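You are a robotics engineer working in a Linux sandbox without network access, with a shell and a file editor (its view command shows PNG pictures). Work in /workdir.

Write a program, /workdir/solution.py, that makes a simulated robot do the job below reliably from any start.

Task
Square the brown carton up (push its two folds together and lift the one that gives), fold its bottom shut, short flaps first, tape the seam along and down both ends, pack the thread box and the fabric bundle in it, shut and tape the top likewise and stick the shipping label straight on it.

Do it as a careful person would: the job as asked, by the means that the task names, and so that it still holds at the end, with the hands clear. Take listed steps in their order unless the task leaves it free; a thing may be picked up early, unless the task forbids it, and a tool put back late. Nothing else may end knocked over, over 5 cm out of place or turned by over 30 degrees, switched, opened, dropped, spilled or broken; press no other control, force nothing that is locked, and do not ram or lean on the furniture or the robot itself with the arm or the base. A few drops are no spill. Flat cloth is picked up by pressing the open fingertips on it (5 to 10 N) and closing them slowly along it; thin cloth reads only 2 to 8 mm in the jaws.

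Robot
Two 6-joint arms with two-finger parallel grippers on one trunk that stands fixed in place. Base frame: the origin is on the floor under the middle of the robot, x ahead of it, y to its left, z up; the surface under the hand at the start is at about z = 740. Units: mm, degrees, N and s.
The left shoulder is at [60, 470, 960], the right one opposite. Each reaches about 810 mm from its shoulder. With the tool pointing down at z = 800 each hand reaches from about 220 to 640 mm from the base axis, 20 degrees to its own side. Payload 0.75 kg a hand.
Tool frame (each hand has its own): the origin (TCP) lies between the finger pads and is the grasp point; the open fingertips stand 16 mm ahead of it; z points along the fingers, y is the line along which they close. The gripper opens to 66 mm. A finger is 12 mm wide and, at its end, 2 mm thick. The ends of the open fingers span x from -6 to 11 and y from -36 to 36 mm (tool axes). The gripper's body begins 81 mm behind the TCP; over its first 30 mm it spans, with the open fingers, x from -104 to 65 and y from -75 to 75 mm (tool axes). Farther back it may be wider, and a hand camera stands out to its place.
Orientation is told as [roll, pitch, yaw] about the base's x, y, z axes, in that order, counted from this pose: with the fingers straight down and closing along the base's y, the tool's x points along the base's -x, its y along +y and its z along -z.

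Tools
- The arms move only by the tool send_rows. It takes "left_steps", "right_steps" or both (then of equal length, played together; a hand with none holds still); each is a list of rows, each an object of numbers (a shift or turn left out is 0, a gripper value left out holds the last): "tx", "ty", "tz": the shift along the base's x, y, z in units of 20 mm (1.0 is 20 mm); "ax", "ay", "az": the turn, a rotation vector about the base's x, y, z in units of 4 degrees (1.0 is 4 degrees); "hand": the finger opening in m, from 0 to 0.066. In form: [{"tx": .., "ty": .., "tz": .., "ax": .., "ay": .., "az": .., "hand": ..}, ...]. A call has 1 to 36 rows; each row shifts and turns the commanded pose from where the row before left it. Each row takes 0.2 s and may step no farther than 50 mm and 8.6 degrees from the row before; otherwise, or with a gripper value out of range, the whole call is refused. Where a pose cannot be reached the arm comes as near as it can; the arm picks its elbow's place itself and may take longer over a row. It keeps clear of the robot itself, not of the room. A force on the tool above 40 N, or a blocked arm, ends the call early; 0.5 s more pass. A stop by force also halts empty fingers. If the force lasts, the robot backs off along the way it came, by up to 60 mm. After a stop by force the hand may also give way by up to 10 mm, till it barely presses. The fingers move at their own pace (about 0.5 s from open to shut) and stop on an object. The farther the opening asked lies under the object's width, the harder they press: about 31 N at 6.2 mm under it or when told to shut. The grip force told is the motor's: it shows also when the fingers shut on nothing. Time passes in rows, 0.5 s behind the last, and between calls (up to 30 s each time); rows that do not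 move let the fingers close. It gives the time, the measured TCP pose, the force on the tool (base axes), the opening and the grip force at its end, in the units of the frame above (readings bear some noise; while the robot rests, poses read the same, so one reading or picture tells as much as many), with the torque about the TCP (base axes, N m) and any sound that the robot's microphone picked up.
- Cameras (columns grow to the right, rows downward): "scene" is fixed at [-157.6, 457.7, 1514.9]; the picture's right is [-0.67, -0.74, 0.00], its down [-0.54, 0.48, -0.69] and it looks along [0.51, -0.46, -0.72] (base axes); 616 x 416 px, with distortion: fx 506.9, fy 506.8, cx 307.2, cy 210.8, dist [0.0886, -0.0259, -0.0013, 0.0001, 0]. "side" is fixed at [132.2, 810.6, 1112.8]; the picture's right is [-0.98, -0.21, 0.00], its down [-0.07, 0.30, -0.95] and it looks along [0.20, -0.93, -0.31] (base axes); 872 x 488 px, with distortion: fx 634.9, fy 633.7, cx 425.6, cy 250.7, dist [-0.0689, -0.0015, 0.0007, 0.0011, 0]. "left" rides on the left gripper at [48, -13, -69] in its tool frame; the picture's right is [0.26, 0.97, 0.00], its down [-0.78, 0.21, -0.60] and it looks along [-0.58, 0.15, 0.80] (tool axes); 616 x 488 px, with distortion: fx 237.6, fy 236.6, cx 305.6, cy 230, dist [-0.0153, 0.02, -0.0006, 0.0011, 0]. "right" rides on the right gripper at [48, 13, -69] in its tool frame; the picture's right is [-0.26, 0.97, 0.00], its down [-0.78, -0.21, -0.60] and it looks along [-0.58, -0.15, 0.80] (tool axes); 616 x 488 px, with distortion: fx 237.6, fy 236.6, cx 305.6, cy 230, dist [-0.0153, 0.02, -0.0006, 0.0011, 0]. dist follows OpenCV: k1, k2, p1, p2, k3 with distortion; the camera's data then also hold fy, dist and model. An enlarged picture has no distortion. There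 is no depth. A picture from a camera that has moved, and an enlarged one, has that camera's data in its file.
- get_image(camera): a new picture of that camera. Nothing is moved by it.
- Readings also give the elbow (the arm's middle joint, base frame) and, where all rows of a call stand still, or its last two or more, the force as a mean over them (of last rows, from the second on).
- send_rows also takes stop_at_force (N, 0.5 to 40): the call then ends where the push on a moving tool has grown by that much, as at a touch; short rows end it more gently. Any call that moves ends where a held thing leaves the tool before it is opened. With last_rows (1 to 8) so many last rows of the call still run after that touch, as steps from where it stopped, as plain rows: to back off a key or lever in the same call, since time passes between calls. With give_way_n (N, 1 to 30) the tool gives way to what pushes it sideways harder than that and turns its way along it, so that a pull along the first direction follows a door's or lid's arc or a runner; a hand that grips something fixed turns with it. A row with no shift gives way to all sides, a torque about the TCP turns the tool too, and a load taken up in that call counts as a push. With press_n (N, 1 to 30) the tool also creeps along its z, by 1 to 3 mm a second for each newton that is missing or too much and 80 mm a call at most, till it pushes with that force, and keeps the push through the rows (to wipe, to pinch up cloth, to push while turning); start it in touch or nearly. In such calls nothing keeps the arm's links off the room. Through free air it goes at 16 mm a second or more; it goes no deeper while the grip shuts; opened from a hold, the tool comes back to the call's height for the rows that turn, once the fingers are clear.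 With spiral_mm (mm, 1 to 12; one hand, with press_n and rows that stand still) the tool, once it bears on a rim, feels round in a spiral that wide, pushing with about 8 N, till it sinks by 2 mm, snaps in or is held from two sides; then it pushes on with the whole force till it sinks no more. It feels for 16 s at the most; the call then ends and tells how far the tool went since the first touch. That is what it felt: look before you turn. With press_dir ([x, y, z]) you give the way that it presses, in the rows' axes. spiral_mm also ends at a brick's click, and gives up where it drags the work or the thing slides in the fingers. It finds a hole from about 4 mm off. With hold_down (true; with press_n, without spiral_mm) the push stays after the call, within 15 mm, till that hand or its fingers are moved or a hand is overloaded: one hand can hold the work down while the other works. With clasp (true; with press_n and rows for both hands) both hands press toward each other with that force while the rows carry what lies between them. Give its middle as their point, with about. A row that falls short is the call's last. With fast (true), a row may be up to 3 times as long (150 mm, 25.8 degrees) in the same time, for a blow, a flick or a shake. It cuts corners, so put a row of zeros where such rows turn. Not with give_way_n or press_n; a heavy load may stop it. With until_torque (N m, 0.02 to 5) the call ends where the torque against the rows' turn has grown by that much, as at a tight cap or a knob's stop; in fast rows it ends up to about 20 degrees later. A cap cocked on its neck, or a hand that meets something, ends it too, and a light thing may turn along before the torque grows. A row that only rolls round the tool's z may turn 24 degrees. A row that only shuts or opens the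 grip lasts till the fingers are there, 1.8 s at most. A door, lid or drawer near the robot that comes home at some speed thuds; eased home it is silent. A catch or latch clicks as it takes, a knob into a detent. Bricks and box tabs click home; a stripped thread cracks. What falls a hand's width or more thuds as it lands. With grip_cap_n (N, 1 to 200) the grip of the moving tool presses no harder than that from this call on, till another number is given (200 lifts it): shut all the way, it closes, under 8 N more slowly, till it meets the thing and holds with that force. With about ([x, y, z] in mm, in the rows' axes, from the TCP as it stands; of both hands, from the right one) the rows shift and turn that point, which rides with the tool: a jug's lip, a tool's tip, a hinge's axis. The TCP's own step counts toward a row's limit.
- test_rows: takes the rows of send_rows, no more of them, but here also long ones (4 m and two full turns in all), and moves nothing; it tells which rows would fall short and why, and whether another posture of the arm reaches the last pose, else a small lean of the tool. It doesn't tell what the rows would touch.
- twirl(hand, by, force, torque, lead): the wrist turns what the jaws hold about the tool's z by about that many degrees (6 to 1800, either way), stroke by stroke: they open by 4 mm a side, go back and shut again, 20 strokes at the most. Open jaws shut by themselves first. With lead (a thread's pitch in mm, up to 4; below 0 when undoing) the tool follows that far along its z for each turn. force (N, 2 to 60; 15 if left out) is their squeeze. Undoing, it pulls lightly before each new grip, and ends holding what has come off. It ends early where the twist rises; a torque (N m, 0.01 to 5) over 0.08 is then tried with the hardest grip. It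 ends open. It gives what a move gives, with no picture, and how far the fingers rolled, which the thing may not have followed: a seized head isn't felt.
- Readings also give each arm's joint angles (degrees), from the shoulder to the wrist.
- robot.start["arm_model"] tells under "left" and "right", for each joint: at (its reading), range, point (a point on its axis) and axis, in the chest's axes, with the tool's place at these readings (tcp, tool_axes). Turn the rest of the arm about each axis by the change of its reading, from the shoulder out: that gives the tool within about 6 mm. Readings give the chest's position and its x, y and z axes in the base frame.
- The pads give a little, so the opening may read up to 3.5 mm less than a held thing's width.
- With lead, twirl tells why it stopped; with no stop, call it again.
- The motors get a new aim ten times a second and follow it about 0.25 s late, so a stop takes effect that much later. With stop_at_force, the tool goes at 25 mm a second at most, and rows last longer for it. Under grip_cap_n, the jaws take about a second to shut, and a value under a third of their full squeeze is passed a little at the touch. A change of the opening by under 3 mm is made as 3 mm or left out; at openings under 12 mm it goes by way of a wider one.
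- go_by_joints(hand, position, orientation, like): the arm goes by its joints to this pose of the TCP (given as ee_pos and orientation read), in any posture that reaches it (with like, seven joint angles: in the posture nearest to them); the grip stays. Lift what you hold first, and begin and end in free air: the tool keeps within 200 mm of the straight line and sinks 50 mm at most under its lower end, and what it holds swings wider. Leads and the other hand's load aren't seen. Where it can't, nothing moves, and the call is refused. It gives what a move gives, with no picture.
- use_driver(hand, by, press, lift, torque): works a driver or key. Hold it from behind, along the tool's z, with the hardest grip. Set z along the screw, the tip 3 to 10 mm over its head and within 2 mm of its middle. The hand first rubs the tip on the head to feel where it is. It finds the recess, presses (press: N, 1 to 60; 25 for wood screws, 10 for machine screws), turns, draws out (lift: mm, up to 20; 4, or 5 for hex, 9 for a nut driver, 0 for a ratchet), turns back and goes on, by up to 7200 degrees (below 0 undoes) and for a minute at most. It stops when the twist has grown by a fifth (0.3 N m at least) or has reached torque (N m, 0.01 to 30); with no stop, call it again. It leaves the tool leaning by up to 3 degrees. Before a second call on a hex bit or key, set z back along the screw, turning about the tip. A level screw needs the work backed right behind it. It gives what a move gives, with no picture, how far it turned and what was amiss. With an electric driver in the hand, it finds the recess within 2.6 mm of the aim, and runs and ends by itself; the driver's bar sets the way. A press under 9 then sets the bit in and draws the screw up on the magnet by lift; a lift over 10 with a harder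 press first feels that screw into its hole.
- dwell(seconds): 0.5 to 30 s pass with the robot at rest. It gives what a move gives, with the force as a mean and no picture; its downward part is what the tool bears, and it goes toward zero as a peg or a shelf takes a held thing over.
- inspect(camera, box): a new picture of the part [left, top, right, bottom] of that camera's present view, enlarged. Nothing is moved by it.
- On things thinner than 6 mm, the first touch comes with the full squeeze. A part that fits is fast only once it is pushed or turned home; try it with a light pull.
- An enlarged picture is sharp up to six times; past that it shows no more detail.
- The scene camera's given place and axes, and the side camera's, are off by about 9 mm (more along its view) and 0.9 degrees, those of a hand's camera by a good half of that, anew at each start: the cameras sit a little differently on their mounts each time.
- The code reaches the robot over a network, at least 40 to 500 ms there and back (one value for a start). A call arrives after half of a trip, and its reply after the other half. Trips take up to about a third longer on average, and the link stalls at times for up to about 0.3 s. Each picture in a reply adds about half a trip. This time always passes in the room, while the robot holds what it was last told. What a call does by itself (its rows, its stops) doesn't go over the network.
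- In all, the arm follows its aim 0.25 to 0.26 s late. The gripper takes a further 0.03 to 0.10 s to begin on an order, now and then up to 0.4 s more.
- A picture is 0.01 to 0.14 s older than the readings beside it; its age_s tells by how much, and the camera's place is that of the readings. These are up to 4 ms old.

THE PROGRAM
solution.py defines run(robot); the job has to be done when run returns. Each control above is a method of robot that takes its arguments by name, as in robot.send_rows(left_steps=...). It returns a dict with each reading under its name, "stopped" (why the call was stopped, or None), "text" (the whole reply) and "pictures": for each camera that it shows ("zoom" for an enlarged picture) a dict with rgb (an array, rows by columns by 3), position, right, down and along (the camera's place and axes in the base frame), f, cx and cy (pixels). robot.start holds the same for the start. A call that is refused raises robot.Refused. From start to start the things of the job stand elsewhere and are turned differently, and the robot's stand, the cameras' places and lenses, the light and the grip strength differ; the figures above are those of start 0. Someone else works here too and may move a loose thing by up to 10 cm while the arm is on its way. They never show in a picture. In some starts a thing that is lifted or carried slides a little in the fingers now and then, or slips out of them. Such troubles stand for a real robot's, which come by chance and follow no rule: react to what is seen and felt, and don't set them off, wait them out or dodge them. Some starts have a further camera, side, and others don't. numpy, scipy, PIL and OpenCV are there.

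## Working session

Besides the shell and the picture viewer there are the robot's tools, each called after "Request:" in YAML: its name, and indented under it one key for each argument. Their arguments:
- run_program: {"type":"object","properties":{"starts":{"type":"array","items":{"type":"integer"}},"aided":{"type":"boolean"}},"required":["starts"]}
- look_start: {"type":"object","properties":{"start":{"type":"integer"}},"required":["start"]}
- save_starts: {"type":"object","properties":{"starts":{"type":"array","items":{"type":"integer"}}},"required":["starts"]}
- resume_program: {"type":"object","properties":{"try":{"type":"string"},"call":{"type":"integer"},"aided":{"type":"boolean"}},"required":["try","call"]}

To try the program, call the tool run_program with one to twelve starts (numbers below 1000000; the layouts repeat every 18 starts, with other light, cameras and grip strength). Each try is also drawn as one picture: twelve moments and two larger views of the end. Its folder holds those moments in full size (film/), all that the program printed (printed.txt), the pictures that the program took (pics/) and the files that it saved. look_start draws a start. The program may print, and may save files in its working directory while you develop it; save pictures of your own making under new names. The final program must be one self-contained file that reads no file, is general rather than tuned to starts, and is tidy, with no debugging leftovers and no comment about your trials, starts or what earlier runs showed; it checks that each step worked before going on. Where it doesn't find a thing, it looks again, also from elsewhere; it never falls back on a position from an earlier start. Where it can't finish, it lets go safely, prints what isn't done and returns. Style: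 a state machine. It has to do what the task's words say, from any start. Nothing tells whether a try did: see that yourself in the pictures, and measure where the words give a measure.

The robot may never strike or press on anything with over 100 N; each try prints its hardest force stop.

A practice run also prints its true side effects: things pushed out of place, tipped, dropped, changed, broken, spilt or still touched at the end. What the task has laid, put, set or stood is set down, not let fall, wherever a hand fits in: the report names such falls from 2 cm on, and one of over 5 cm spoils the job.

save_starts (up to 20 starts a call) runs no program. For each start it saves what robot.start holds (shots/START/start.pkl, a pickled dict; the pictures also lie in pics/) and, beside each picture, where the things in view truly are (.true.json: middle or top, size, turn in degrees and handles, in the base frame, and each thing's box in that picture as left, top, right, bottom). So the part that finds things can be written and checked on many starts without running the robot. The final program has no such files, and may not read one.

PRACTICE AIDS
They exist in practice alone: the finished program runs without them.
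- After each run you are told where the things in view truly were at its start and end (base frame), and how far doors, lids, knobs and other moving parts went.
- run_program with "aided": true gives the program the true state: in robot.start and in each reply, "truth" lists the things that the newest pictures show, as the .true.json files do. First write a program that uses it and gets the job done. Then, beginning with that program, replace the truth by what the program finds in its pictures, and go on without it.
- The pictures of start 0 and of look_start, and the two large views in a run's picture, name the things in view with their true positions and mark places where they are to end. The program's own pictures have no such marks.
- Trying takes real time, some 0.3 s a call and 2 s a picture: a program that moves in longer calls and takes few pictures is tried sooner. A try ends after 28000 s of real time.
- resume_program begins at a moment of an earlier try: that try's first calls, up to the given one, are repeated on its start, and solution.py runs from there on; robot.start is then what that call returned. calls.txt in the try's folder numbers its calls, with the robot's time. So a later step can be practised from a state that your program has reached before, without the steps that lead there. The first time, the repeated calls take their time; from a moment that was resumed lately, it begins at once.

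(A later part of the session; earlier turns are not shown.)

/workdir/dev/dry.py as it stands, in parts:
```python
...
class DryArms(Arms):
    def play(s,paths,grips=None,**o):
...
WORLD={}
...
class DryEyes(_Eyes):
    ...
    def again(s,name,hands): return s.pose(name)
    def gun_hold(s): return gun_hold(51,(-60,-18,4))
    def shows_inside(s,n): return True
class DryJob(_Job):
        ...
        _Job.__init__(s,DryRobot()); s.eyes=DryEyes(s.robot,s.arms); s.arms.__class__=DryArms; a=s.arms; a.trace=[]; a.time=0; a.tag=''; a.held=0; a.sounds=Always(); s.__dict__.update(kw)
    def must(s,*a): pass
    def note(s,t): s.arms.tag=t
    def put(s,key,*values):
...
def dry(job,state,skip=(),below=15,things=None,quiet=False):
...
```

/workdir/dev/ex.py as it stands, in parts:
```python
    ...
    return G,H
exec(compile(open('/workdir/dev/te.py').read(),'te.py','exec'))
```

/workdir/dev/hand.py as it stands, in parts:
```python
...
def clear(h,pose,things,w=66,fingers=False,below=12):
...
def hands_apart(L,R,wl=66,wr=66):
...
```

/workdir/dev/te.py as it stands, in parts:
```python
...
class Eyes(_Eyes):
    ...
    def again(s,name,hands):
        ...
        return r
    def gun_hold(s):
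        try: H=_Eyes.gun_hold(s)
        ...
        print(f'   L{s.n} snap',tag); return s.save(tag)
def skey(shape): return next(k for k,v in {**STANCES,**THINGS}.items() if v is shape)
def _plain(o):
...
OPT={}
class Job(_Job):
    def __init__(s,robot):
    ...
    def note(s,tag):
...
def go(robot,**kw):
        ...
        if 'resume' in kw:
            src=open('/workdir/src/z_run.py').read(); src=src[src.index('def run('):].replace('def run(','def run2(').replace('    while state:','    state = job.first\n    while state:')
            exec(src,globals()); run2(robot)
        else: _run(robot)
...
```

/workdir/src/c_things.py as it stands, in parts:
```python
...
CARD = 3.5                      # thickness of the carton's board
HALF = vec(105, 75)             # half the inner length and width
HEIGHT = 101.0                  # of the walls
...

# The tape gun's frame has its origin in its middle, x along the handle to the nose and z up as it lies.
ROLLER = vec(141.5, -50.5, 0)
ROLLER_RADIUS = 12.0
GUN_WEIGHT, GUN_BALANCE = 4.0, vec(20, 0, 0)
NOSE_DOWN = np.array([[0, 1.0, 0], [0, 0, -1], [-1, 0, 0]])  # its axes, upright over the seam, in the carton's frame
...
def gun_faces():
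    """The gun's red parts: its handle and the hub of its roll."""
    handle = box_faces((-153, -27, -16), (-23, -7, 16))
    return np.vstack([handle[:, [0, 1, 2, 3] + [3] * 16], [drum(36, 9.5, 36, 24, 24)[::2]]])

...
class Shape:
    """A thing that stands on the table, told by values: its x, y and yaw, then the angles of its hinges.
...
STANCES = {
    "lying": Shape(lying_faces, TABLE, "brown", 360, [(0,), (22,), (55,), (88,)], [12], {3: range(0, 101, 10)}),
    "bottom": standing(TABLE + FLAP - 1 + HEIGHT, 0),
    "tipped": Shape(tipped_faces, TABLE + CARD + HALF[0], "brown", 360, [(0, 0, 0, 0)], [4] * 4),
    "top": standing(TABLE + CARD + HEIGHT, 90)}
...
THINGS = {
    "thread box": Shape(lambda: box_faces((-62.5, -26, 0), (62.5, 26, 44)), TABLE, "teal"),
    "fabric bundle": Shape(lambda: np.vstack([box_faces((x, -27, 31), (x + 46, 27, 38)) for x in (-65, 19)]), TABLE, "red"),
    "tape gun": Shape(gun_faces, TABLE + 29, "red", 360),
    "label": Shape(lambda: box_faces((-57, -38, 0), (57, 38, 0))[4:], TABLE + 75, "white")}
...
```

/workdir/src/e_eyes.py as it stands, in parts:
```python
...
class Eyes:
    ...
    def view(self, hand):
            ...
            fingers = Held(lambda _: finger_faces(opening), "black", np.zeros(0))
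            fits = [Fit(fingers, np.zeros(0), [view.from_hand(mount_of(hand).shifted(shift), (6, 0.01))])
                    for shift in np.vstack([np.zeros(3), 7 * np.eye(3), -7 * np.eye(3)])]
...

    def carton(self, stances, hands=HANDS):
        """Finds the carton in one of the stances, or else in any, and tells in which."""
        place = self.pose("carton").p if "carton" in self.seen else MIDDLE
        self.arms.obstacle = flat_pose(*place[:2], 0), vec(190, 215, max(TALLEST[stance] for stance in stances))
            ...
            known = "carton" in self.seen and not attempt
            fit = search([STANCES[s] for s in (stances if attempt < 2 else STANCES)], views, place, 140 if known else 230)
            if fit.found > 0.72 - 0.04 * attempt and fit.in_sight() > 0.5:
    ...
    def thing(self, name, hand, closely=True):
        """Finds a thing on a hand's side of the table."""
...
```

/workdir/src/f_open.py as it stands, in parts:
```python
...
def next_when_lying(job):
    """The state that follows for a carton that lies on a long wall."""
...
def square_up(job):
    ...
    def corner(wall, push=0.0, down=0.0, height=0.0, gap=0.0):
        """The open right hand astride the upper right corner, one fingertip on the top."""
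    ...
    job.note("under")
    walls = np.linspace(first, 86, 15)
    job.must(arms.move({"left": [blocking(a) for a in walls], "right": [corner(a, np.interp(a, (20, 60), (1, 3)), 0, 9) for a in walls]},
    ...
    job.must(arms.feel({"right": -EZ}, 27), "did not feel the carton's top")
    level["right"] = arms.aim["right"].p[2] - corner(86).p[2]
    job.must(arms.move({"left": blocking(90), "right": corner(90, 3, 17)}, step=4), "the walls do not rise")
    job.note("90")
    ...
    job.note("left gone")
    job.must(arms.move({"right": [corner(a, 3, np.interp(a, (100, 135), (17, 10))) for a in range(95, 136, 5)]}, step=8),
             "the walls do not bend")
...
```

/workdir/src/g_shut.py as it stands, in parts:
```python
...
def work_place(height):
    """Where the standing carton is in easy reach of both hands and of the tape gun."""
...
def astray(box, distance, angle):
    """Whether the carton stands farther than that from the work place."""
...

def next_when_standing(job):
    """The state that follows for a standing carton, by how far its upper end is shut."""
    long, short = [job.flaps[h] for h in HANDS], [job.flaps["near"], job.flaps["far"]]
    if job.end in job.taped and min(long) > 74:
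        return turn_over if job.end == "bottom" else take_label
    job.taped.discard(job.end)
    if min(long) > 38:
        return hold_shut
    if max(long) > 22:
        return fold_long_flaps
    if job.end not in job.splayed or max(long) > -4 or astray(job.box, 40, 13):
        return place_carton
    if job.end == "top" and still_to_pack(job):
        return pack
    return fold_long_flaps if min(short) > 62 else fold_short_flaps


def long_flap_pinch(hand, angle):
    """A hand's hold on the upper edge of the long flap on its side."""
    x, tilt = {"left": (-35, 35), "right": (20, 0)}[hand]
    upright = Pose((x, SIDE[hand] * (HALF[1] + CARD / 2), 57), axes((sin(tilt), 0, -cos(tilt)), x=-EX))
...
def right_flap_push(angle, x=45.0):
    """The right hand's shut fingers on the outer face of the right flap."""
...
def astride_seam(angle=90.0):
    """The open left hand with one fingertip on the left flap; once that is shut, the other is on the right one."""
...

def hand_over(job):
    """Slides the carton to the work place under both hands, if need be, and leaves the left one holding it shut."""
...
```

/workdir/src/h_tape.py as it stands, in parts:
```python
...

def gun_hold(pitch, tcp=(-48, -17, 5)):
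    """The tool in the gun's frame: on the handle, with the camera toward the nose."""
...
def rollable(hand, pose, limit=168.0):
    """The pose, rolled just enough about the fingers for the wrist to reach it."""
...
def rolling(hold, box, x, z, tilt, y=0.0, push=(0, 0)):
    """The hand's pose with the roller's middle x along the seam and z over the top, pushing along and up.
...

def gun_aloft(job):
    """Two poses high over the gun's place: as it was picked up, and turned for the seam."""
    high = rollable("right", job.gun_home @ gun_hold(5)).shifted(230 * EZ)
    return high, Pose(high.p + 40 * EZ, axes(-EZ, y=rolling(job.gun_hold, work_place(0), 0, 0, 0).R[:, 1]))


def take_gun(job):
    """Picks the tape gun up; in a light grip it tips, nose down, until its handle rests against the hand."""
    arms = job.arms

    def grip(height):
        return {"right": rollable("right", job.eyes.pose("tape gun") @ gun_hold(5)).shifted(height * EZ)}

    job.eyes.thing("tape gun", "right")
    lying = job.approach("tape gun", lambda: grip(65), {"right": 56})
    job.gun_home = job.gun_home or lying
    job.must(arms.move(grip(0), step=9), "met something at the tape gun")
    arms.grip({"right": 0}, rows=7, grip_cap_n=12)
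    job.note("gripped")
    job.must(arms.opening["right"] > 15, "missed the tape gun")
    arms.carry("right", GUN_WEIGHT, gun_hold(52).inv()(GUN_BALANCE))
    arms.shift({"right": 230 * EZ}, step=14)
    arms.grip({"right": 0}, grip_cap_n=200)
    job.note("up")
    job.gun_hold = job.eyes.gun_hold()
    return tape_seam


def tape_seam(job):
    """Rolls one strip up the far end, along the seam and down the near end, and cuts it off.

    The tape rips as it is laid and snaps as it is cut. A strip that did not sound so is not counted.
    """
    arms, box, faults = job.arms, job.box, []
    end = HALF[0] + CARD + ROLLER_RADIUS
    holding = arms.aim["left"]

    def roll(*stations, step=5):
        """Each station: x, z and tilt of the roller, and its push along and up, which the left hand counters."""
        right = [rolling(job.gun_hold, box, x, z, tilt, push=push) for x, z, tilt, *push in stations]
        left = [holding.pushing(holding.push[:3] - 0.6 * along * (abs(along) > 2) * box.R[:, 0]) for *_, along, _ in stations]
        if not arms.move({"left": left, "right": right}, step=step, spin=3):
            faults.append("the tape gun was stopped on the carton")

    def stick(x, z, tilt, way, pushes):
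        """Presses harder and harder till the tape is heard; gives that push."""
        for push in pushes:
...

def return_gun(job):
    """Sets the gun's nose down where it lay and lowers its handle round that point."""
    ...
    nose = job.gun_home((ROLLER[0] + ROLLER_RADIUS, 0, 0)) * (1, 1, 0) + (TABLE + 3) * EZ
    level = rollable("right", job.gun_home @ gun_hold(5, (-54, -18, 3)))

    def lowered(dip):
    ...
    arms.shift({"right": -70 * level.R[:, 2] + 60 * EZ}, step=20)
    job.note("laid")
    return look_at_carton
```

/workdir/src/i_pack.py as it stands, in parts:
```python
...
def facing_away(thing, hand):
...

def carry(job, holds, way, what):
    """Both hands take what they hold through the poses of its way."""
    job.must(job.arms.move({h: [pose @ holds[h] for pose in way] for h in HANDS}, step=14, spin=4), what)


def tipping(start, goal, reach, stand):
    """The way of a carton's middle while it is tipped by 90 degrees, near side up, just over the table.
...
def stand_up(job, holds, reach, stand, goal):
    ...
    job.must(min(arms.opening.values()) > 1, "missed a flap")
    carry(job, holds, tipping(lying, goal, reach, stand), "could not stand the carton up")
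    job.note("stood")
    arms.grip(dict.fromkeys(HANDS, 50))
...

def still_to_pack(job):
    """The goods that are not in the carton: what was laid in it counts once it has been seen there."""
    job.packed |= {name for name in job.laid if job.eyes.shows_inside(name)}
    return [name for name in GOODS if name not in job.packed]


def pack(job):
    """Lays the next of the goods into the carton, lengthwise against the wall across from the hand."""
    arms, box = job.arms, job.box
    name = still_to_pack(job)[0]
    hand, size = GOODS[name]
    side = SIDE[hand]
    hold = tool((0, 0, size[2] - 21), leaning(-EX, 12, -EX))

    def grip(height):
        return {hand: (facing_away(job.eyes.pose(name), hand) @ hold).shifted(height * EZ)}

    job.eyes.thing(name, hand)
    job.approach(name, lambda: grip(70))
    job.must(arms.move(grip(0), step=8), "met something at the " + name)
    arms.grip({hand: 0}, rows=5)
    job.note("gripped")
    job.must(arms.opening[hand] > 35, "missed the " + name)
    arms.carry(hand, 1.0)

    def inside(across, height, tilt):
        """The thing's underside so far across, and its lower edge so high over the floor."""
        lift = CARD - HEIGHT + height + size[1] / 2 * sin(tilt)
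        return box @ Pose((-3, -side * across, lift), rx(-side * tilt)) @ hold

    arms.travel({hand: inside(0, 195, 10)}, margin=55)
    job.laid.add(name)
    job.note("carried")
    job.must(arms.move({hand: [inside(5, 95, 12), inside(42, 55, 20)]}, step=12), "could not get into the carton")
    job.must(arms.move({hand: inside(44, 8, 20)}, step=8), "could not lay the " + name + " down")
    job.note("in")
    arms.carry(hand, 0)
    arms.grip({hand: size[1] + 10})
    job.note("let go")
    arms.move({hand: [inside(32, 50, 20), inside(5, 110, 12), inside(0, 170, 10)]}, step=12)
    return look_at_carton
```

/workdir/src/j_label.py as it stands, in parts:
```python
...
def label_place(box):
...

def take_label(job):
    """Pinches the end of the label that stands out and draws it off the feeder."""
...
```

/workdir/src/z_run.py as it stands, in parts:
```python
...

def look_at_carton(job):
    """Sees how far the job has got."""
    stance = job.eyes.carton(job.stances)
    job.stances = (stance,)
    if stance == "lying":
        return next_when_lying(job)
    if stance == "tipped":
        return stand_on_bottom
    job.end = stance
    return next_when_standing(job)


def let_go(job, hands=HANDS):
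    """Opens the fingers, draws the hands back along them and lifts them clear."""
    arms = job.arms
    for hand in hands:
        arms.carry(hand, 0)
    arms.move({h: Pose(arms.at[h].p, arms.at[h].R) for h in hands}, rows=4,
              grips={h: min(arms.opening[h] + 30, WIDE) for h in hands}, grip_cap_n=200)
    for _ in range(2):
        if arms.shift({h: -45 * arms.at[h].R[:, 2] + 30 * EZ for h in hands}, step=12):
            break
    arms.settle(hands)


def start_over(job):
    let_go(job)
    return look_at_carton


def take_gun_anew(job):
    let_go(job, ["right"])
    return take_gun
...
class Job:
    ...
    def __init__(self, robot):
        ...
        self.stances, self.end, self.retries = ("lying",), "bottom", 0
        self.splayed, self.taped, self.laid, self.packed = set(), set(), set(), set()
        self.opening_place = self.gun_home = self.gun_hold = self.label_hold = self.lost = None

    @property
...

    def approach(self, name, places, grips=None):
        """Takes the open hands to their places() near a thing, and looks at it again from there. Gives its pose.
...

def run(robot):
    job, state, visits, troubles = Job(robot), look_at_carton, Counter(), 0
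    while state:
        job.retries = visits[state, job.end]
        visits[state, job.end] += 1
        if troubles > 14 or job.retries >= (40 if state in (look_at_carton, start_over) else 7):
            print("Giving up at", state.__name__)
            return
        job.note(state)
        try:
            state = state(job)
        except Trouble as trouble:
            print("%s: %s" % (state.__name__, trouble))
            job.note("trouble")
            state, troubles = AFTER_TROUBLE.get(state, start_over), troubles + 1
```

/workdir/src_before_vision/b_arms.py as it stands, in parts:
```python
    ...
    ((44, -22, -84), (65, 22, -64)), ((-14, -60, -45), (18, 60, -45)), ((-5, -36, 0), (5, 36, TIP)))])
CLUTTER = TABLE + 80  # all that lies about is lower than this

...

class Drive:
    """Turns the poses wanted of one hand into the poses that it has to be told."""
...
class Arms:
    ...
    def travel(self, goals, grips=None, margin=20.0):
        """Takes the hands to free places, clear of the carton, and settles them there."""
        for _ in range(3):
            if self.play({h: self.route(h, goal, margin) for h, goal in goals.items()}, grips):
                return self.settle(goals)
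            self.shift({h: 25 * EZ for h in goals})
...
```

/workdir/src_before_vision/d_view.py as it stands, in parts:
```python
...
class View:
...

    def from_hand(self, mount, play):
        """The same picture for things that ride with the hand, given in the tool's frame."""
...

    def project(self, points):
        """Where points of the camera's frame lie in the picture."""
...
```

```bash
cd /workdir; python3 - <<'E'
import re
def sub(f,a,b,n=1):
    s=open(f).read(); assert s.count(a)>=1,(f,a); open(f,'w').write(s.replace(a,b) if n==0 else s.replace(a,b,n))
def cut(f,a,b,new):
    s=open(f).read(); i=s.index(a); j=s.index(b,i) if b else len(s); open(f,'w').write(s[:i]+new+s[j:])
# arms
f='src/b_arms.py'
sub(f,'CLUTTER = ','''HAND_BALLS = np.array([(0, 0, -10), (0, 45, -92), (0, -45, -92), (-75, 0, -105), (40, 0, -80), (0, 0, -170)])
BALL = 37.0           # the radius of these balls, which fill the hand
CLUTTER = ''')
sub(f,'''class Drive:''','''def hands_apart(paths):
    """The least gap between the hands on two paths that are played together."""
    rows = range(max(map(len, paths.values())))
    a, b = (np.array([path[min(i, len(path) - 1)](HAND_BALLS) for i in rows]) for path in paths.values())
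    return np.linalg.norm(a[:, :, None] - b[:, None], axis=3).min() - 2 * BALL


class Drive:''')
sub(f,'''        """Takes the hands to free places, clear of the carton, and settles them there."""
        for _ in range(3):
            if self.play({h: self.route(h, goal, margin) for h, goal in goals.items()}, grips):
''','''        """Takes the hands to free places, clear of the carton and of each other, and settles them there."""
        for _ in range(3):
            paths = {h: self.route(h, goal, margin) for h, goal in goals.items()}
            if len(paths) > 1:
                timings = [{**paths, h: [self.aim[h]] * wait + paths[h]} for wait in (0, 4, 8, 16) for h in HANDS]
                paths = max(timings, key=lambda timing: min(round(hands_apart(timing)), 35))
            if self.play(paths, grips):
''')
# things
f='src/c_things.py'
sub(f,'(-23, -7, 16))','(-23, -7, 14))'); sub(f,'drum(36, 9.5, 36, 24, 24)','drum(36, 9.5, 36, 26, 26)')
sub(f,'Shape(lying_faces, TABLE, "brown", 360,','Shape(lying_faces, TABLE, "brown", 180,')
sub(f,'''Held = ''','''STUCK_LABEL = Shape(THINGS["label"].own, TABLE + 2 * CARD + HEIGHT, "white")
Held = ''')
# eyes
f='src/e_eyes.py'
cut(f,'    def carton(','        place = self.pose("carton").p if','''    def carton(self, stances, possible, hands):
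        """Finds the carton in one of the stances, or else in any possible one, and tells in which."""
''')
sub(f,'(stances if attempt < 2 else STANCES)','(stances if attempt < 2 else possible)')
cut(f,'    def gun_hold(',None,'''    def taped_share(self):
        """Which share of the seam is more orange than the flaps beside it, on the carton as it was last found."""
        fit = self.seen["carton"]
        along, across = np.meshgrid(np.arange(-95, 96, 10.0), (-10, 0, 10, -58, -48, 48, 58))
        points, taped = self.pose("carton")(np.dstack([along, across, np.full_like(along, CARD)])), False
        for view, camera in zip(fit.views, fit.cameras):
            warmth = sample(view.shades, view.project(camera.inv()(points)))[..., 1]
            taped = taped | (np.median(warmth[:3], axis=0) - np.median(warmth[3:], axis=0) > 0.25)
        return taped.mean()

    def stuck_label(self):
        """The label's pose on the carton as it was last found, or None if it is not seen on it."""
        fit, box = self.seen["carton"], self.pose("carton")
        views = [view.seen_from(camera) for view, camera in zip(fit.views, fit.cameras)]
        label = max((Fit(STUCK_LABEL, np.r_[box((x, y, 0))[:2], box.yaw], views) for x in (-25, 0, 25) for y in (0, 30)),
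                    key=lambda fit: fit.merit)
        pose = STUCK_LABEL.pose(label.values)
        return pose if label.found > 0.6 and (np.abs(box.inv()(pose.p))[:2] < HALF).all() else None

    def gun_hold(self):
        """The right tool's pose in the frame of the tape gun that it holds."""
        view = self.view("right")
        view = view.seen_from(view.mount)
        held = Held(lambda v: gun_hold(v[0], (v[1], -18, v[2])).inv()(gun_faces()), "red", vec(2.5, 10, 2.5))
        best = max((Fit(held, vec(GUN_PITCH, along, 0), [view]) for along in (-66, -54)), key=lambda fit: fit.merit)
        if best.found < 0.5:
            raise Trouble("the tape gun does not sit in the hand as it should")
        return gun_hold(best.values[0], (best.values[1], -18, best.values[2]))
''')
sub(f,'view.from_hand(mount_of(hand).shifted(shift), (6, 0.01))','view.seen_from(mount_of(hand).shifted(shift), (6, 0.01))')
f='src/d_view.py'
cut(f,'    def from_hand(','    def project(','''    def seen_from(self, camera, play=(0.5, 0.3)):
        """The same picture with the camera's pose known but for this play, in mm and degrees."""
        view = copy(self)
        view.camera, view.sway, view.play = camera, 0 * self.sway, np.repeat(play, 3)
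        return view

''')
sub('src/c_things.py','GUN_WEIGHT, GUN_BALANCE','GUN_PITCH = 54.5  # by which it tips in the hand as it is lifted\nGUN_WEIGHT, GUN_BALANCE')
# open
f='src/f_open.py'
sub(f,'np.linspace(first, 86, 15)','np.linspace(first, 92, 16)')
sub(f,'corner(86).p[2]','corner(92).p[2]')
sub(f,'"right": corner(90, 3, 17)}','"right": corner(97, 4, 17)}')
sub(f,'for a in range(95, 136, 5)','for a in range(100, 136, 5)')
# shut
f='src/g_shut.py'
cut(f,'def next_when_standing','def long_flap_pinch','''def next_when_standing(job):
    """The state that follows for a standing carton, by how far its upper end is shut."""
    long, short = [job.flaps[h] for h in HANDS], [job.flaps["near"], job.flaps["far"]]
    taped = job.eyes.taped_share() if job.end in job.strip_sounded_right else 0
    if taped > 0.9 and job.strip_sounded_right[job.end]:
        job.sealed.add(job.end)
    if job.end in job.sealed:
        return turn_over if job.end == "bottom" else next_when_sealed(job)
    if taped > 0.25 or min(long) > 38:
        return hold_shut if in_gun_reach(job.box) else slide_carton
    if max(long) > 22:
        return fold_long_flaps
    if job.end not in job.splayed or max(long) > -4 or astray(job.box, 40, 13):
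        return place_carton
    if job.end == "top" and still_to_pack(job):
        return pack
    return fold_long_flaps if min(short) > 62 else fold_short_flaps


''')
cut(f,'def hand_over',None,'''def slide_carton(job):
    """Clasps the shut carton between the open hands and slides it to the work place."""
    arms, goal = job.arms, work_place(job.box.p[2])
    holds = {h: easiest(h, [job.box, goal], [tool((0, SIDE[h] * (HALF[1] + CARD), -30), leaning(SIDE[h] * EY, 35, camera * SIDE[h] * EY))
                                             for camera in (-1, 1)]) for h in HANDS}

    def clasp(hand, box, gap=0.0, push=0.0):
        outward = SIDE[hand] * box.R[:, 1]
        return (box @ holds[hand]).shifted(gap * outward).pushing(-push * outward)

    box = job.approach("carton", lambda: {h: clasp(h, job.box, 25).shifted(80 * EZ) for h in HANDS})
    job.must(arms.move({h: [clasp(h, box, 20), clasp(h, box), clasp(h, box, push=7)] for h in HANDS}, step=10),
             "could not clasp the carton")
    job.must(arms.move({h: [clasp(h, box.toward(goal, s), push=7) for s in np.linspace(0, 1, 9)] for h in HANDS}, step=10, spin=3),
             "could not slide the carton")
    job.note("slid")
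    arms.move({h: [clasp(h, goal), clasp(h, goal, 25), clasp(h, goal, 25).shifted(60 * EZ)] for h in HANDS}, step=12)
    return look_at_carton


def hand_over(job):
    """Leaves the left hand holding both long flaps shut, and frees the right one."""
    arms, box = job.arms, job.box
    job.must(arms.move({"left": (box @ astride_seam()).pushing(-17 * EZ)}), "could not hold the carton")
    arms.move({"right": box @ right_flap_push(90).shifted((0, -40, 70))})
    job.note("held")
    job.find_carton(["right"])
    off = job.box.inv()(arms.tip("left")) - astride_seam()((0, 0, TIP))
    job.must((np.abs(off) < (28, 20, 14)).all(), "the left hand is not astride the shut seam")
    job.must(in_gun_reach(job.box), "the carton is out of the tape gun's reach")
    return take_gun
''')
# tape
f='src/h_tape.py'
sub(f,'''def gun_hold(pitch, tcp=(-48, -17, 5)):''','''SEAM_END = HALF[0] + CARD + ROLLER_RADIUS  # the roller's middle, as it touches an end wall


def gun_hold(pitch=GUN_PITCH, tcp=(-61, -18, 0)):''')
sub(f,'gun_hold(5))','gun_hold(5, (-48, -17, 5)))',0)
sub(f,'''def gun_aloft(job):
    """Two poses high over the gun's place: as it was picked up, and turned for the seam."""
    high = rollable("right", job.gun_home @ gun_hold(5, (-48, -17, 5))).shifted(230 * EZ)
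''','''def in_gun_reach(box):
    """Whether the gun can be taken from end to end of a carton that stands so."""
    stations = ((SEAM_END + 14, -46, -7), (SEAM_END + 4, 24, -15), (-SEAM_END, -50, -68))
    return min(ease("right", rolling(gun_hold(), box, *station)) for station in stations) > 9 and not astray(box, 60, 18)


def gun_grip(lying):
    """The hand on the handle of the gun as it lies."""
    return rollable("right", lying @ gun_hold(5, (-48, -17, 5)))


def holds_gun(job):
    return 15 < job.arms.opening["right"] < 36


def gun_aloft(job):
    """Two poses high over the gun's place: as it was picked up, and turned for the seam."""
    high = gun_grip(job.gun_home).shifted(230 * EZ)
''')
cut(f,'def take_gun','def return_gun','''def take_gun(job):
    """Picks the tape gun up; in a light grip it tips, nose down, until its handle rests against the hand."""
    arms = job.arms
    job.eyes.thing("tape gun", "right")
    lying = job.approach("tape gun", lambda: {"right": gun_grip(job.eyes.pose("tape gun")).shifted(65 * EZ)}, {"right": 56})
    job.gun_home = job.gun_home or lying
    job.must(arms.move({"right": gun_grip(lying)}, step=9), "met something at the tape gun")
    arms.grip({"right": 0}, rows=7, grip_cap_n=12)
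    job.note("gripped")
    job.must(holds_gun(job), "missed the tape gun")
    arms.carry("right", GUN_WEIGHT, gun_hold().inv()(GUN_BALANCE))
    job.must(arms.shift({"right": 230 * EZ}, step=14), "could not lift the tape gun")
    arms.grip({"right": 0}, grip_cap_n=200)
    job.note("up")
    job.gun_hold = job.eyes.gun_hold()
    return tape_seam


def tape_seam(job):
    """Rolls one strip up the far end, along the seam and down the near end, and cuts it off.

    The tape rips as it is laid and snaps as it is cut. A strip that did not sound so is laid over again.
    """
    arms, box, end = job.arms, job.box, SEAM_END
    holding = arms.aim["left"]
    job.strip_sounded_right[job.end] = False

    def roll(*stations, step=5):
        """Each station: x, z and tilt of the roller, and its push along and up, which the left hand counters."""
        right = [rolling(job.gun_hold, box, x, z, tilt, push=push) for x, z, tilt, *push in stations]
        left = [holding.pushing(holding.push[:3] - 0.6 * along * (abs(along) > 2) * box.R[:, 0]) for *_, along, _ in stations]
        job.must(arms.move({"left": left, "right": right}, step=step, spin=3), "the tape gun was stopped on the carton")

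    def stick(x, z, tilt, way, pushes):
        """Presses harder and harder till the tape is heard; gives the push with which to roll on."""
        arms.sounds[:] = [sound for sound in arms.sounds if sound != "rip"]
        for push in pushes:
            roll((x, z, tilt, *(push * vec(*way))))
            if "rip" in arms.sounds:
                break
        return push + 1.5

    def listen(where):
        job.must("rip" in arms.sounds and "snap" not in arms.sounds, "the tape did not stick " + where)
        arms.sounds.clear()

    arms.swing({"right": gun_aloft(job)[1]})
    arms.swing({"right": rolling(job.gun_hold, box, end + 20, -10, -7, -150)})
    job.must(arms.move({"right": rolling(job.gun_hold, box, end + 14, -46, -7)}, step=15), "met something behind the carton")
    arms.settle(["right"])
    job.note("ready")
    job.gun_hold = job.eyes.gun_hold()
    arms.sounds.clear()
    roll((end + 8, -46, -7, 0, 0), (end, -46, -7, 0, 0), step=6)
    force = stick(end, -46, -7, (-1, 0), (5, 6, 7, 8))
    job.note("on far")
    roll((end, -12, -13, -force, 0))
    arms.trim("right", EZ)
    job.note("far top")
    listen("to the far end")
    roll((end + 4, -6, -15, 0, 0), (end + 4, 24, -15, 0, 0), step=10)
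    arms.settle(["right"])
    roll((97, 22, -15, 0, 0), step=10)
    arms.settle(["right"])
    job.note("over")
    roll((97, ROLLER_RADIUS, -15, 0, -11))
    job.must(arms.lead("right")[2] < 14, "the roller missed the top")
    flat = ROLLER_RADIUS - max(arms.lead("right")[2], 0)
    force = stick(97, flat, -15, (0, -1), (11, 13.5, 16, 18.5))
    job.note("on top")
    roll((60, flat, -15, -1, -force), (10, flat, -15, -1, -force), step=9)
    listen("along the seam")
    job.note("mid")

    side = box @ tool((0, 56, CARD), leaning(EY, 50, EY))
    arms.move({"left": Pose(holding.p + box.R @ (-30, 20, 50), holding.R)}, step=12)
    arms.swing({"left": Pose(box((-80, 130, 80)), holding.toward(side, 0.5).R)})
    arms.swing({"left": side.shifted(box.R @ (0, 25, 45))})
    arms.move({"left": side.shifted(20 * EZ)})
    arms.settle(["left"])
    holding = side.pushing(-17 * EZ)
    job.must(arms.move({"left": holding}, step=8), "could not hold the carton")
    job.note("side")

    roll((-60, flat, -18, -1, -force), (-101, flat, -26, -1, 0.5 - force), step=9)
    job.note("off")
    roll((-106, flat, -30, 0, 0), step=30)
    job.gun_hold = job.eyes.gun_hold()
    roll((-end - 10, 6, -45, 0, 0), (-end - 10, -11, -66, 0, 0), step=30)
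    arms.settle(["right"])
    job.note("round")
    listen("along the seam")
    roll((-end, -11, -68, 0, 0), step=4)
    force = stick(-end, -11, -68, (1, 0), (5, 6, 7, 8))
    job.note("edge")
    roll((-end, -50, -68, force, 0))
    arms.trim("right", EZ, 5)
    job.note("wall")
    listen("to the near end")
    job.strip_sounded_right[job.end] = True
    for station in ((-end - 7, -50, -66, 0, 0), (-end - 10, -64, -52, 0, 0), (-end - 20, -64, -34, 0, 0)):
        if "snap" not in arms.sounds:
            roll(station)
    job.note("cut")
    return leave_seam


def leave_seam(job):
    """Takes the gun off to the right of the carton, which the left hand holds down till then."""
    arms, box = job.arms, job.box
    if not holds_gun(job):
        return start_over
    x, y, z = (box.inv() @ arms.at["right"] @ job.gun_hold.inv())(ROLLER)
    if y > -130:
        arms.move({"left": arms.aim["left"].pushing(-17 * (arms.tip("left")[2] < box.p[2] + 20) * EZ)})
        off_wall = (12 * np.sign(x) * (abs(x) > HALF[0]), 0, 15)
        arms.move({"right": [arms.aim["right"].shifted(box.R @ off_wall).pushing(np.zeros(3)),
                             rolling(job.gun_hold, box, x + off_wall[0], 40, -25 if x < 0 else -12, -60)]}, step=15)
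        arms.move({"right": rolling(job.gun_hold, box, 0.4 * x, 50, -10, -190),
                   "left": Pose(arms.aim["left"].p + box.R @ (0, 50, 70), arms.aim["left"].R)})
    return return_gun


def lift_gun(job):
    """Lifts the gun, if the hand still has it, so that it can be laid back."""
    arms = job.arms
    if not holds_gun(job):
        return start_over
    arms.carry("right", GUN_WEIGHT, gun_hold().inv()(GUN_BALANCE))
    arms.shift({"right": max(TABLE + 250 - arms.at["right"].p[2], 20) * EZ}, step=14)
    arms.grip({"right": 0}, grip_cap_n=200)
    arms.settle(["right"])
    return return_gun


''')
sub(f,'''    level = rollable("right", job.gun_home @ gun_hold(5, (-54, -18, 3)))
''','''    level = gun_grip(job.gun_home).shifted(job.gun_home.R @ (-10, 0, -2))
''')
sub(f,'''    job.note("laid")
''','''    job.note("laid")
    job.gun_home = None
''')
# pack
f='src/i_pack.py'
cut(f,'def still_to_pack',None,'''def still_to_pack(job):
    """The goods that are not in the carton: what was taken there counts once it has been seen in it."""
    job.packed |= {name for name in job.taken if job.eyes.shows_inside(name)}
    return [name for name in GOODS if name not in job.packed]


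def pack(job):
    """Lays the next of the goods into the carton, lengthwise against the wall across from the hand."""
    arms = job.arms
    name = still_to_pack(job)[0]
    hand, size = GOODS[name]
    side = SIDE[hand]
    hold = tool((0, 0, size[2] - 21), leaning(-EX, 12, -EX))

    def grip(height):
        return {hand: (facing_away(job.eyes.pose(name), hand) @ hold).shifted(height * EZ)}

    def inside(across, height, tilt):
        """The thing's underside so far across, and its lower edge so high over the floor."""
        lift = CARD - HEIGHT + height + size[1] / 2 * sin(tilt)
        return job.box @ Pose((-3, -side * across, lift), rx(-side * tilt)) @ hold

    job.eyes.thing(name, hand)
    job.approach(name, lambda: grip(70))
    job.must(arms.move(grip(0), step=8), "met something at the " + name)
    arms.grip({hand: 0}, rows=5)
    job.note("gripped")
    job.must(arms.opening[hand] > 35, "missed the " + name)
    job.taken[name] = grip(0)[hand]
    arms.carry(hand, 1.0)
    job.must(arms.shift({hand: 80 * EZ}, step=14), "could not lift the " + name)
    job.find_carton([other for other in HANDS if other != hand])
    arms.travel({hand: inside(0, 195, 10)}, margin=55)
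    job.note("carried")
    job.must(arms.opening[hand] > 35, "lost the " + name)
    job.must(arms.move({hand: [inside(5, 95, 12), inside(42, 55, 20)]}, step=12), "could not get into the carton")
    job.must(arms.move({hand: inside(44, 8, 20)}, step=8), "could not lay the " + name + " down")
    job.note("in")
    arms.carry(hand, 0)
    arms.grip({hand: size[1] + 10})
    job.note("let go")
    arms.move({hand: [inside(32, 50, 20), inside(5, 110, 12), inside(0, 170, 10)]}, step=12)
    return look_at_carton


def put_back(job):
    """Sets goods that a hand still has down where they were taken."""
    arms = job.arms
    for name, grip in job.taken.items():
        hand, size = GOODS[name]
        if name not in job.packed and 35 < arms.opening[hand] < size[1] + 4:
            arms.shift({hand: max(TABLE + 210 - arms.at[hand].p[2], 20) * EZ}, step=14)
            arms.travel({hand: grip.shifted(70 * EZ)}, margin=55)
            arms.move({hand: grip.shifted(2 * EZ)}, step=8)
    return start_over
''')
sub(f,'''def carry(job, holds, way, what):
    """Both hands take what they hold through the poses of its way."""
    job.must(job.arms.move({h: [pose @ holds[h] for pose in way] for h in HANDS}, step=14, spin=4), what)


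''','')
sub(f,'''    carry(job, holds, tipping(lying, goal, reach, stand), "could not stand the carton up")
''','''    job.must(arms.move({h: [pose @ holds[h] for pose in tipping(lying, goal, reach, stand)] for h in HANDS}, step=14, spin=4),
             "could not stand the carton up")
''')
# label
f='src/j_label.py'
cut(f,'def take_label',None,'''def next_when_sealed(job):
    """The state that follows for the packed and taped carton; None when the job is done."""
    job.label = job.eyes.stuck_label()
    job.note("label %s" % (job.label and np.r_[job.box.inv()(job.label.p)[:2], wrap(job.label.yaw - job.box.yaw, 180)]))
    if not job.label:
        return slide_carton if astray(job.box, 50, 18) else take_label
    return None if job.wiped else wipe_label


def take_label(job):
    """Pinches the end of the label that stands out and draws it off the feeder."""
    arms = job.arms

    def grip(hold, along=0.0, up=0.0):
        label = facing_away(job.eyes.pose("label"), "left")
        return (label @ hold).shifted(label.R @ (along, 0, up))

    def merit(hold):
        poses = [grip(hold), grip(hold, -110, 30), grip(hold, -45, 70), label_place(job.box) @ hold]
        return min(25, *(ease("left", pose) for pose in poses)) - abs(heading(hold.R[:, 2])) / 3

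    job.eyes.thing("label", "left")
    hold = job.label_hold = max((label_hold(slant, camera) for slant in range(-30, 31, 10) for camera in (1, -1)), key=merit)
    job.approach("label", lambda: {"left": grip(hold, -45, 70)}, {"left": 36})
    job.must(arms.move({"left": grip(hold, -35, 5)}, step=12), "met something at the label")
    arms.settle(["left"])
    job.note("pregrasp")
    job.must(arms.move({"left": grip(hold)}, step=6), "met something at the label")
    arms.grip({"left": 0})
    job.note("pinched")
    job.must(arms.move({"left": [grip(hold, -50, 6), grip(hold, -100, 31)]}, step=7), "could not draw the label off")
    job.note("drawn")
    arms.shift({"left": 70 * EZ})
    job.note("up")
    return lay_label


def label_finger(label, x, y=0.0, height=0.0, push=0.0):
    """The right hand's shut fingers on the label."""
    return (label @ tool((x, y, height), leaning(-EY, 28, -EY))).pushing(-push * EZ)


def lay_label(job):
    """Lays the label down from its far end, and holds it there while the left fingers leave it."""
    arms = job.arms
    job.find_carton(["right"])
    place, hold = label_place(job.box), job.label_hold
    free = LABEL[0] - PINCH

    def lowered(angle):
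        """The label, stuck at its far end, rising to the fingers at this angle."""
        return (place @ hold).shifted(place.R @ (free * (1 - cos(angle)), 0, free * sin(angle) + 2))

    arms.move({"left": Pose(np.r_[arms.aim["left"].p[:2], lowered(42).p[2] + 45], arms.aim["left"].R)})
    job.must(arms.move({"left": lowered(42).shifted(30 * EZ)}), "could not carry the label")
    arms.settle(["left"])
    job.note("label over")
    job.must(arms.move({"left": [lowered(a) for a in (42, 34, 26, 18, 11, 5)]}, step=7), "could not lay the label down")
    job.note("label laid")
    arms.travel({"right": label_finger(place, 45, 0, 30)}, grips={"right": 0})
    job.must(arms.move({"right": [label_finger(place, 45), label_finger(place, 45, push=7), label_finger(place, 0, push=7)]}, step=8),
             "could not press the label")
    job.note("pressed")
    arms.move({"left": lowered(5).shifted(7 * EZ)}, rows=4, grips={"left": 14})
    job.note("opened")
    arms.shift({"left": place.R @ (-35, 0, 3)}, step=5)
    job.note("out")
    arms.shift({"left": place.R @ (-40, 70, 70)})
    arms.move({"right": [label_finger(place, -50, push=7), label_finger(place, -50, 0, 60)]}, step=12)
    return look_at_carton


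def wipe_label(job):
    """Strokes the label down from its middle to its ends and corners."""
    arms = job.arms
    label = job.label @ Pose(R=rz(180 * (job.label.R[:, 0] @ job.box.R[:, 0] < 0)))
    arms.travel({"right": label_finger(label, 0, 0, 30)}, grips={"right": 0})
    strokes = []
    for x, y in ((-52, 0), (52, 0), (-52, 26), (-52, -26), (52, -26), (52, 26)):
        strokes += [label_finger(label, *spot) for spot in ((0, y / 3, 14), (0, y / 3, 0, 7), (x / 4, y, 0, 7), (x, y, 0, 7), (x, y, 14))]
    job.must(arms.move({"right": strokes}, step=14), "could not wipe the label on")
    job.note("wiped")
    arms.shift({"right": (0, -80, 70)})
    job.wiped = True
    return look_at_carton
''')
# run
f='src/z_run.py'
cut(f,'def look_at_carton','class Job','''def look_at_carton(job):
    """Sees how far the job has got."""
    stance = job.find_carton()
    if stance == "lying":
        return next_when_lying(job)
    if stance == "tipped":
        return stand_on_bottom
    job.end = stance
    return next_when_standing(job)


def start_over(job):
    """Opens the fingers, draws the hands back along them and lifts them clear."""
    arms = job.arms
    for hand in HANDS:
        arms.carry(hand, 0)
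    arms.move({h: Pose(arms.at[h].p, arms.at[h].R) for h in HANDS}, rows=4,
              grips={h: arms.opening[h] + 30 for h in HANDS}, grip_cap_n=200)
    for _ in range(2):
        if arms.shift({h: (-45 * arms.at[h].R[:, 2] + 30 * EZ) * (arms.tip(h)[2] < TABLE + 280) for h in HANDS}, step=12):
            break
    arms.settle(HANDS)
    return look_at_carton


# The state that follows a trouble in a state, if not start_over: what a hand holds is first set down.
AFTER_TROUBLE = {take_gun: lift_gun, tape_seam: leave_seam, leave_seam: lift_gun, return_gun: lift_gun, pack: put_back,
                 start_over: look_at_carton}
PATIENCE = {look_at_carton: 60, start_over: 30}  # how often a state is tried for an end of the carton, if not 7 times


''')
sub(f,'''        self.splayed, self.taped, self.laid, self.packed = set(), set(), set(), set()
        self.opening_place = self.gun_home = self.gun_hold = self.label_hold = self.lost = None
''','''        self.splayed, self.sealed, self.packed = set(), set(), set()
        self.strip_sounded_right, self.taken = {}, {}
        self.opening_place = self.gun_home = self.label_hold = self.label = self.lost = None
        self.gun_hold, self.wiped = gun_hold(), False
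''')
sub(f,'''    def approach(''','''    def find_carton(self, hands=HANDS):
        """Looks for the carton with these hands' cameras, and tells its stance."""
        possible = ("bottom", "tipped", "top") if "bottom" in self.sealed else ("lying", "bottom")
        self.stances = (self.eyes.carton(self.stances, possible, hands),)
        return self.stances[0]

    def undone(self):
        steps = {"the bottom is not shut and taped": "bottom" in self.sealed,
                 **{"the %s is not packed" % name: name in self.packed for name in GOODS},
                 "the top is not shut and taped": "top" in self.sealed,
                 "the tape gun is not back in its place": not self.gun_home,
                 "the label is not stuck on": self.label and self.wiped,
                 "the label is not straight": not self.label or abs(wrap(self.label.yaw - self.box.yaw, 180)) < 10}
        return [step for step, done in steps.items() if not done]

    def approach(''')
cut(f,'def run(',None,'''def run(robot):
    job, state, visits, troubles, given_up = Job(robot), look_at_carton, Counter(), 0, False
    while state and not (given_up and state is look_at_carton):
        job.retries = visits[state, job.end]
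        visits[state, job.end] += 1
        job.note(state)
        try:
            if job.retries >= PATIENCE.get(state, 7):
                given_up = True
                raise Trouble("tried too often")
            state = state(job)
        except (Trouble, robot.Refused) as trouble:
            print("%s: %s" % (state.__name__, trouble))
            job.note("trouble")
            state, troubles = AFTER_TROUBLE.get(state, start_over), troubles + 1
            given_up = given_up or troubles > 20
    print("Not done: " + "; ".join(job.undone()) if job.undone() else "Done.")
''')
sub('dev/te.py',"""replace('    while state:','    state = job.first\\n    while state:')""","""replace('    while state ','    state = job.first\\n    while state ')""")
sub('dev/te.py',"{**STANCES,**THINGS}.items() if v is shape)","{**STANCES,**THINGS,'stuck':STUCK_LABEL}.items() if v is shape)")
sub('dev/dry.py',"def gun_hold(s): return gun_hold(51,(-60,-18,4))","def gun_hold(s): return gun_hold()\n    def taped_share(s): return 1\n    def stuck_label(s): return WORLD.get('stuck')")
sub('dev/dry.py',"    def must(s,*a): pass\n","    def must(s,*a): pass\n")
E
cat > /tmp/t4.py <<'E'
exec(open('/workdir/dev/dry.py').read())
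j=DryJob(); Q=len(sys.argv)>1; holds_gun=lambda job: True
j.put('tape gun',452,-366,9); j.put('thread box',401,275,-87); j.put('fabric bundle',568,-511,-1); j.put('label',611,275,0)
def step(key,*v,skip='',n=1):
    j.put(key,*v); s=dry(j,look_at_carton,quiet=True) if 0 else look_at_carton(j)
    for _ in range(n): s=dry(j,s,skip=skip,quiet=Q)
step('lying',445,40,-20,2); step('lying',430,22,0,2); step('lying',430,12,0,22); step('lying',430,-60,0,88)
step('bottom',385,0,-90,88,0,0,-5,-5)
for end,x,y in(('bottom',396,-50),('top',418,-42)):
    if end=='top': step('tipped',452,-28,-3,0,0,0,0); step('top',402,-30,-4,90,0,0,0,0); step(end,x,y,-23,88,-22,-32,-5,-5,skip='TF');step(end,x,y,-23,88,-22,-32,-5,-5,skip='TF')
    step(end,x,y,-23,88,-22,-32,-5,-5); step(end,x,y,-23,88,-22,-32,76,76); step(end,x-80,y+50,-10,88,53,53,80,80); step(end,x+70,y+50,-3,88,53,53,80,80); step(end,x,y,-23,88,53,53,80,80);  j.put(end,x,y,-23,90,90,90,90,90)
    dry(j,hand_over,quiet=Q); dry(j,take_gun,skip='G',quiet=Q); dry(j,tape_seam,quiet=Q); dry(j,leave_seam,quiet=Q); dry(j,return_gun,skip='G',quiet=Q)
    step(end,x,y,-23,90,90,90,90,90,skip='F',n=1+(end=='top'))
WORLD['stuck']=label_place(j.box); step('top',x,y,-23,90,90,90,90,90); print(look_at_carton(j),j.undone())
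E
python3 /tmp/t4.py 2>&1 | cut -c1-210
```

```text
Traceback (most recent call last):
  File "/tmp/t4.py", line 7, in <module>
    step('lying',445,40,-20,2); step('lying',430,22,0,2); step('lying',430,12,0,22); step('lying',430,-60,0,88)
    ~~~~^^^^^^^^^^^^^^^^^^^^^^
  File "/tmp/t4.py", line 5, in step
    j.put(key,*v); s=dry(j,look_at_carton,quiet=True) if 0 else look_at_carton(j)
                                                                ~~~~~~~~~~~~~~^^^
  File "/workdir/src/z_run.py", line 5, in look_at_carton
    stance = job.find_carton()
  File "/workdir/src/z_run.py", line 66, in find_carton
    self.stances = (self.eyes.carton(self.stances, possible, hands),)
                    ~~~~~~~~~~~~~~~~^^^^^^^^^^^^^^^^^^^^^^^^^^^^^^^
  File "/workdir/src/e_eyes.py", line 66, in carton
    views = self.views_from(hands, MIDDLE, *angles)
  File "/workdir/src/e_eyes.py", line 41, in views_from
    self.arms.travel({h: vantage(target, SIDE[h] * azimuth, elevation, distance) for h in hands}, dict.fromkeys(hands, WIDE))
    ~~~~~~~~~~~~~~~~^^^^^^^^^^^^^^^^^^^^^^^^^^^^^^^^^^^^^^^^^^^^^^^^^^^^^^^^^^^^^^^^^^^^^^^^^^^^^^^^^^^^^^^^^^^^^^^^^^^^^^^^^
  File "/workdir/src/b_arms.py", line 289, in travel
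    paths = max(timings, key=lambda timing: min(round(hands_apart(timing)), 35))
  File "/workdir/src/b_arms.py", line 289, in <lambda>
    paths = max(timings, key=lambda timing: min(round(hands_apart(timing)), 35))
                                                      ~~~~~~~~~~~^^^^^^^^
TypeError: hands_apart() missing 1 required positional argument: 'R'
```

```bash
cd /workdir; wc -l src/*.py dev/*.py; cat solution.py; grep -n "hands_apart" -r src dev /tmp/t4.py; cat /tmp/t4.py
```

```text
   136 src/a_geometry.py
   329 src/b_arms.py
   110 src/c_things.py
   256 src/d_view.py
   140 src/e_eyes.py
   142 src/f_open.py
   193 src/g_shut.py
   210 src/h_tape.py
   147 src/i_pack.py
   101 src/j_label.py
   113 src/z_run.py
    51 dev/dry.py
    51 dev/ex.py
    74 dev/fit0.py
    35 dev/fit1.py
    16 dev/fr.py
    23 dev/gx.py
    37 dev/hand.py
    36 dev/kin.py
    21 dev/lk.py
    18 dev/mont.py
    15 dev/obst.py
   111 dev/te.py
    22 dev/tp.py
    23 dev/vz.py
   138 dev/xl.py
  2548 total
exec(open('/workdir/dev/ex.py').read())
def run(robot):
    go(robot,limit=4,seconds=900,snaps=('label over','label laid','drawn','wiped','opened','out','pressed'),shots=('wiped','cut','stood'))
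src/b_arms.py:127:def hands_apart(paths):
src/b_arms.py:289:                paths = max(timings, key=lambda timing: min(round(hands_apart(timing)), 35))
dev/hand.py:26:def hands_apart(L,R,wl=66,wr=66):
dev/dry.py:49:        if not quiet: D=min(D,(hands_apart(aims['left'],aims['right'],op['left'],op['right']),tag))
exec(open('/workdir/dev/dry.py').read())
j=DryJob(); Q=len(sys.argv)>1; holds_gun=lambda job: True
j.put('tape gun',452,-366,9); j.put('thread box',401,275,-87); j.put('fabric bundle',568,-511,-1); j.put('label',611,275,0)
def step(key,*v,skip='',n=1):
    j.put(key,*v); s=dry(j,look_at_carton,quiet=True) if 0 else look_at_carton(j)
    for _ in range(n): s=dry(j,s,skip=skip,quiet=Q)
step('lying',445,40,-20,2); step('lying',430,22,0,2); step('lying',430,12,0,22); step('lying',430,-60,0,88)
step('bottom',385,0,-90,88,0,0,-5,-5)
for end,x,y in(('bottom',396,-50),('top',418,-42)):
    if end=='top': step('tipped',452,-28,-3,0,0,0,0); step('top',402,-30,-4,90,0,0,0,0); step(end,x,y,-23,88,-22,-32,-5,-5,skip='TF');step(end,x,y,-23,88,-22,-32,-5,-5,skip='TF')
    step(end,x,y,-23,88,-22,-32,-5,-5); step(end,x,y,-23,88,-22,-32,76,76); step(end,x-80,y+50,-10,88,53,53,80,80); step(end,x+70,y+50,-3,88,53,53,80,80); step(end,x,y,-23,88,53,53,80,80);  j.put(end,x,y,-23,90,90,90,90,90)
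    dry(j,hand_over,quiet=Q); dry(j,take_gun,skip='G',quiet=Q); dry(j,tape_seam,quiet=Q); dry(j,leave_seam,quiet=Q); dry(j,return_gun,skip='G',quiet=Q)
    step(end,x,y,-23,90,90,90,90,90,skip='F',n=1+(end=='top'))
WORLD['stuck']=label_place(j.box); step('top',x,y,-23,90,90,90,90,90); print(look_at_carton(j),j.undone())
```

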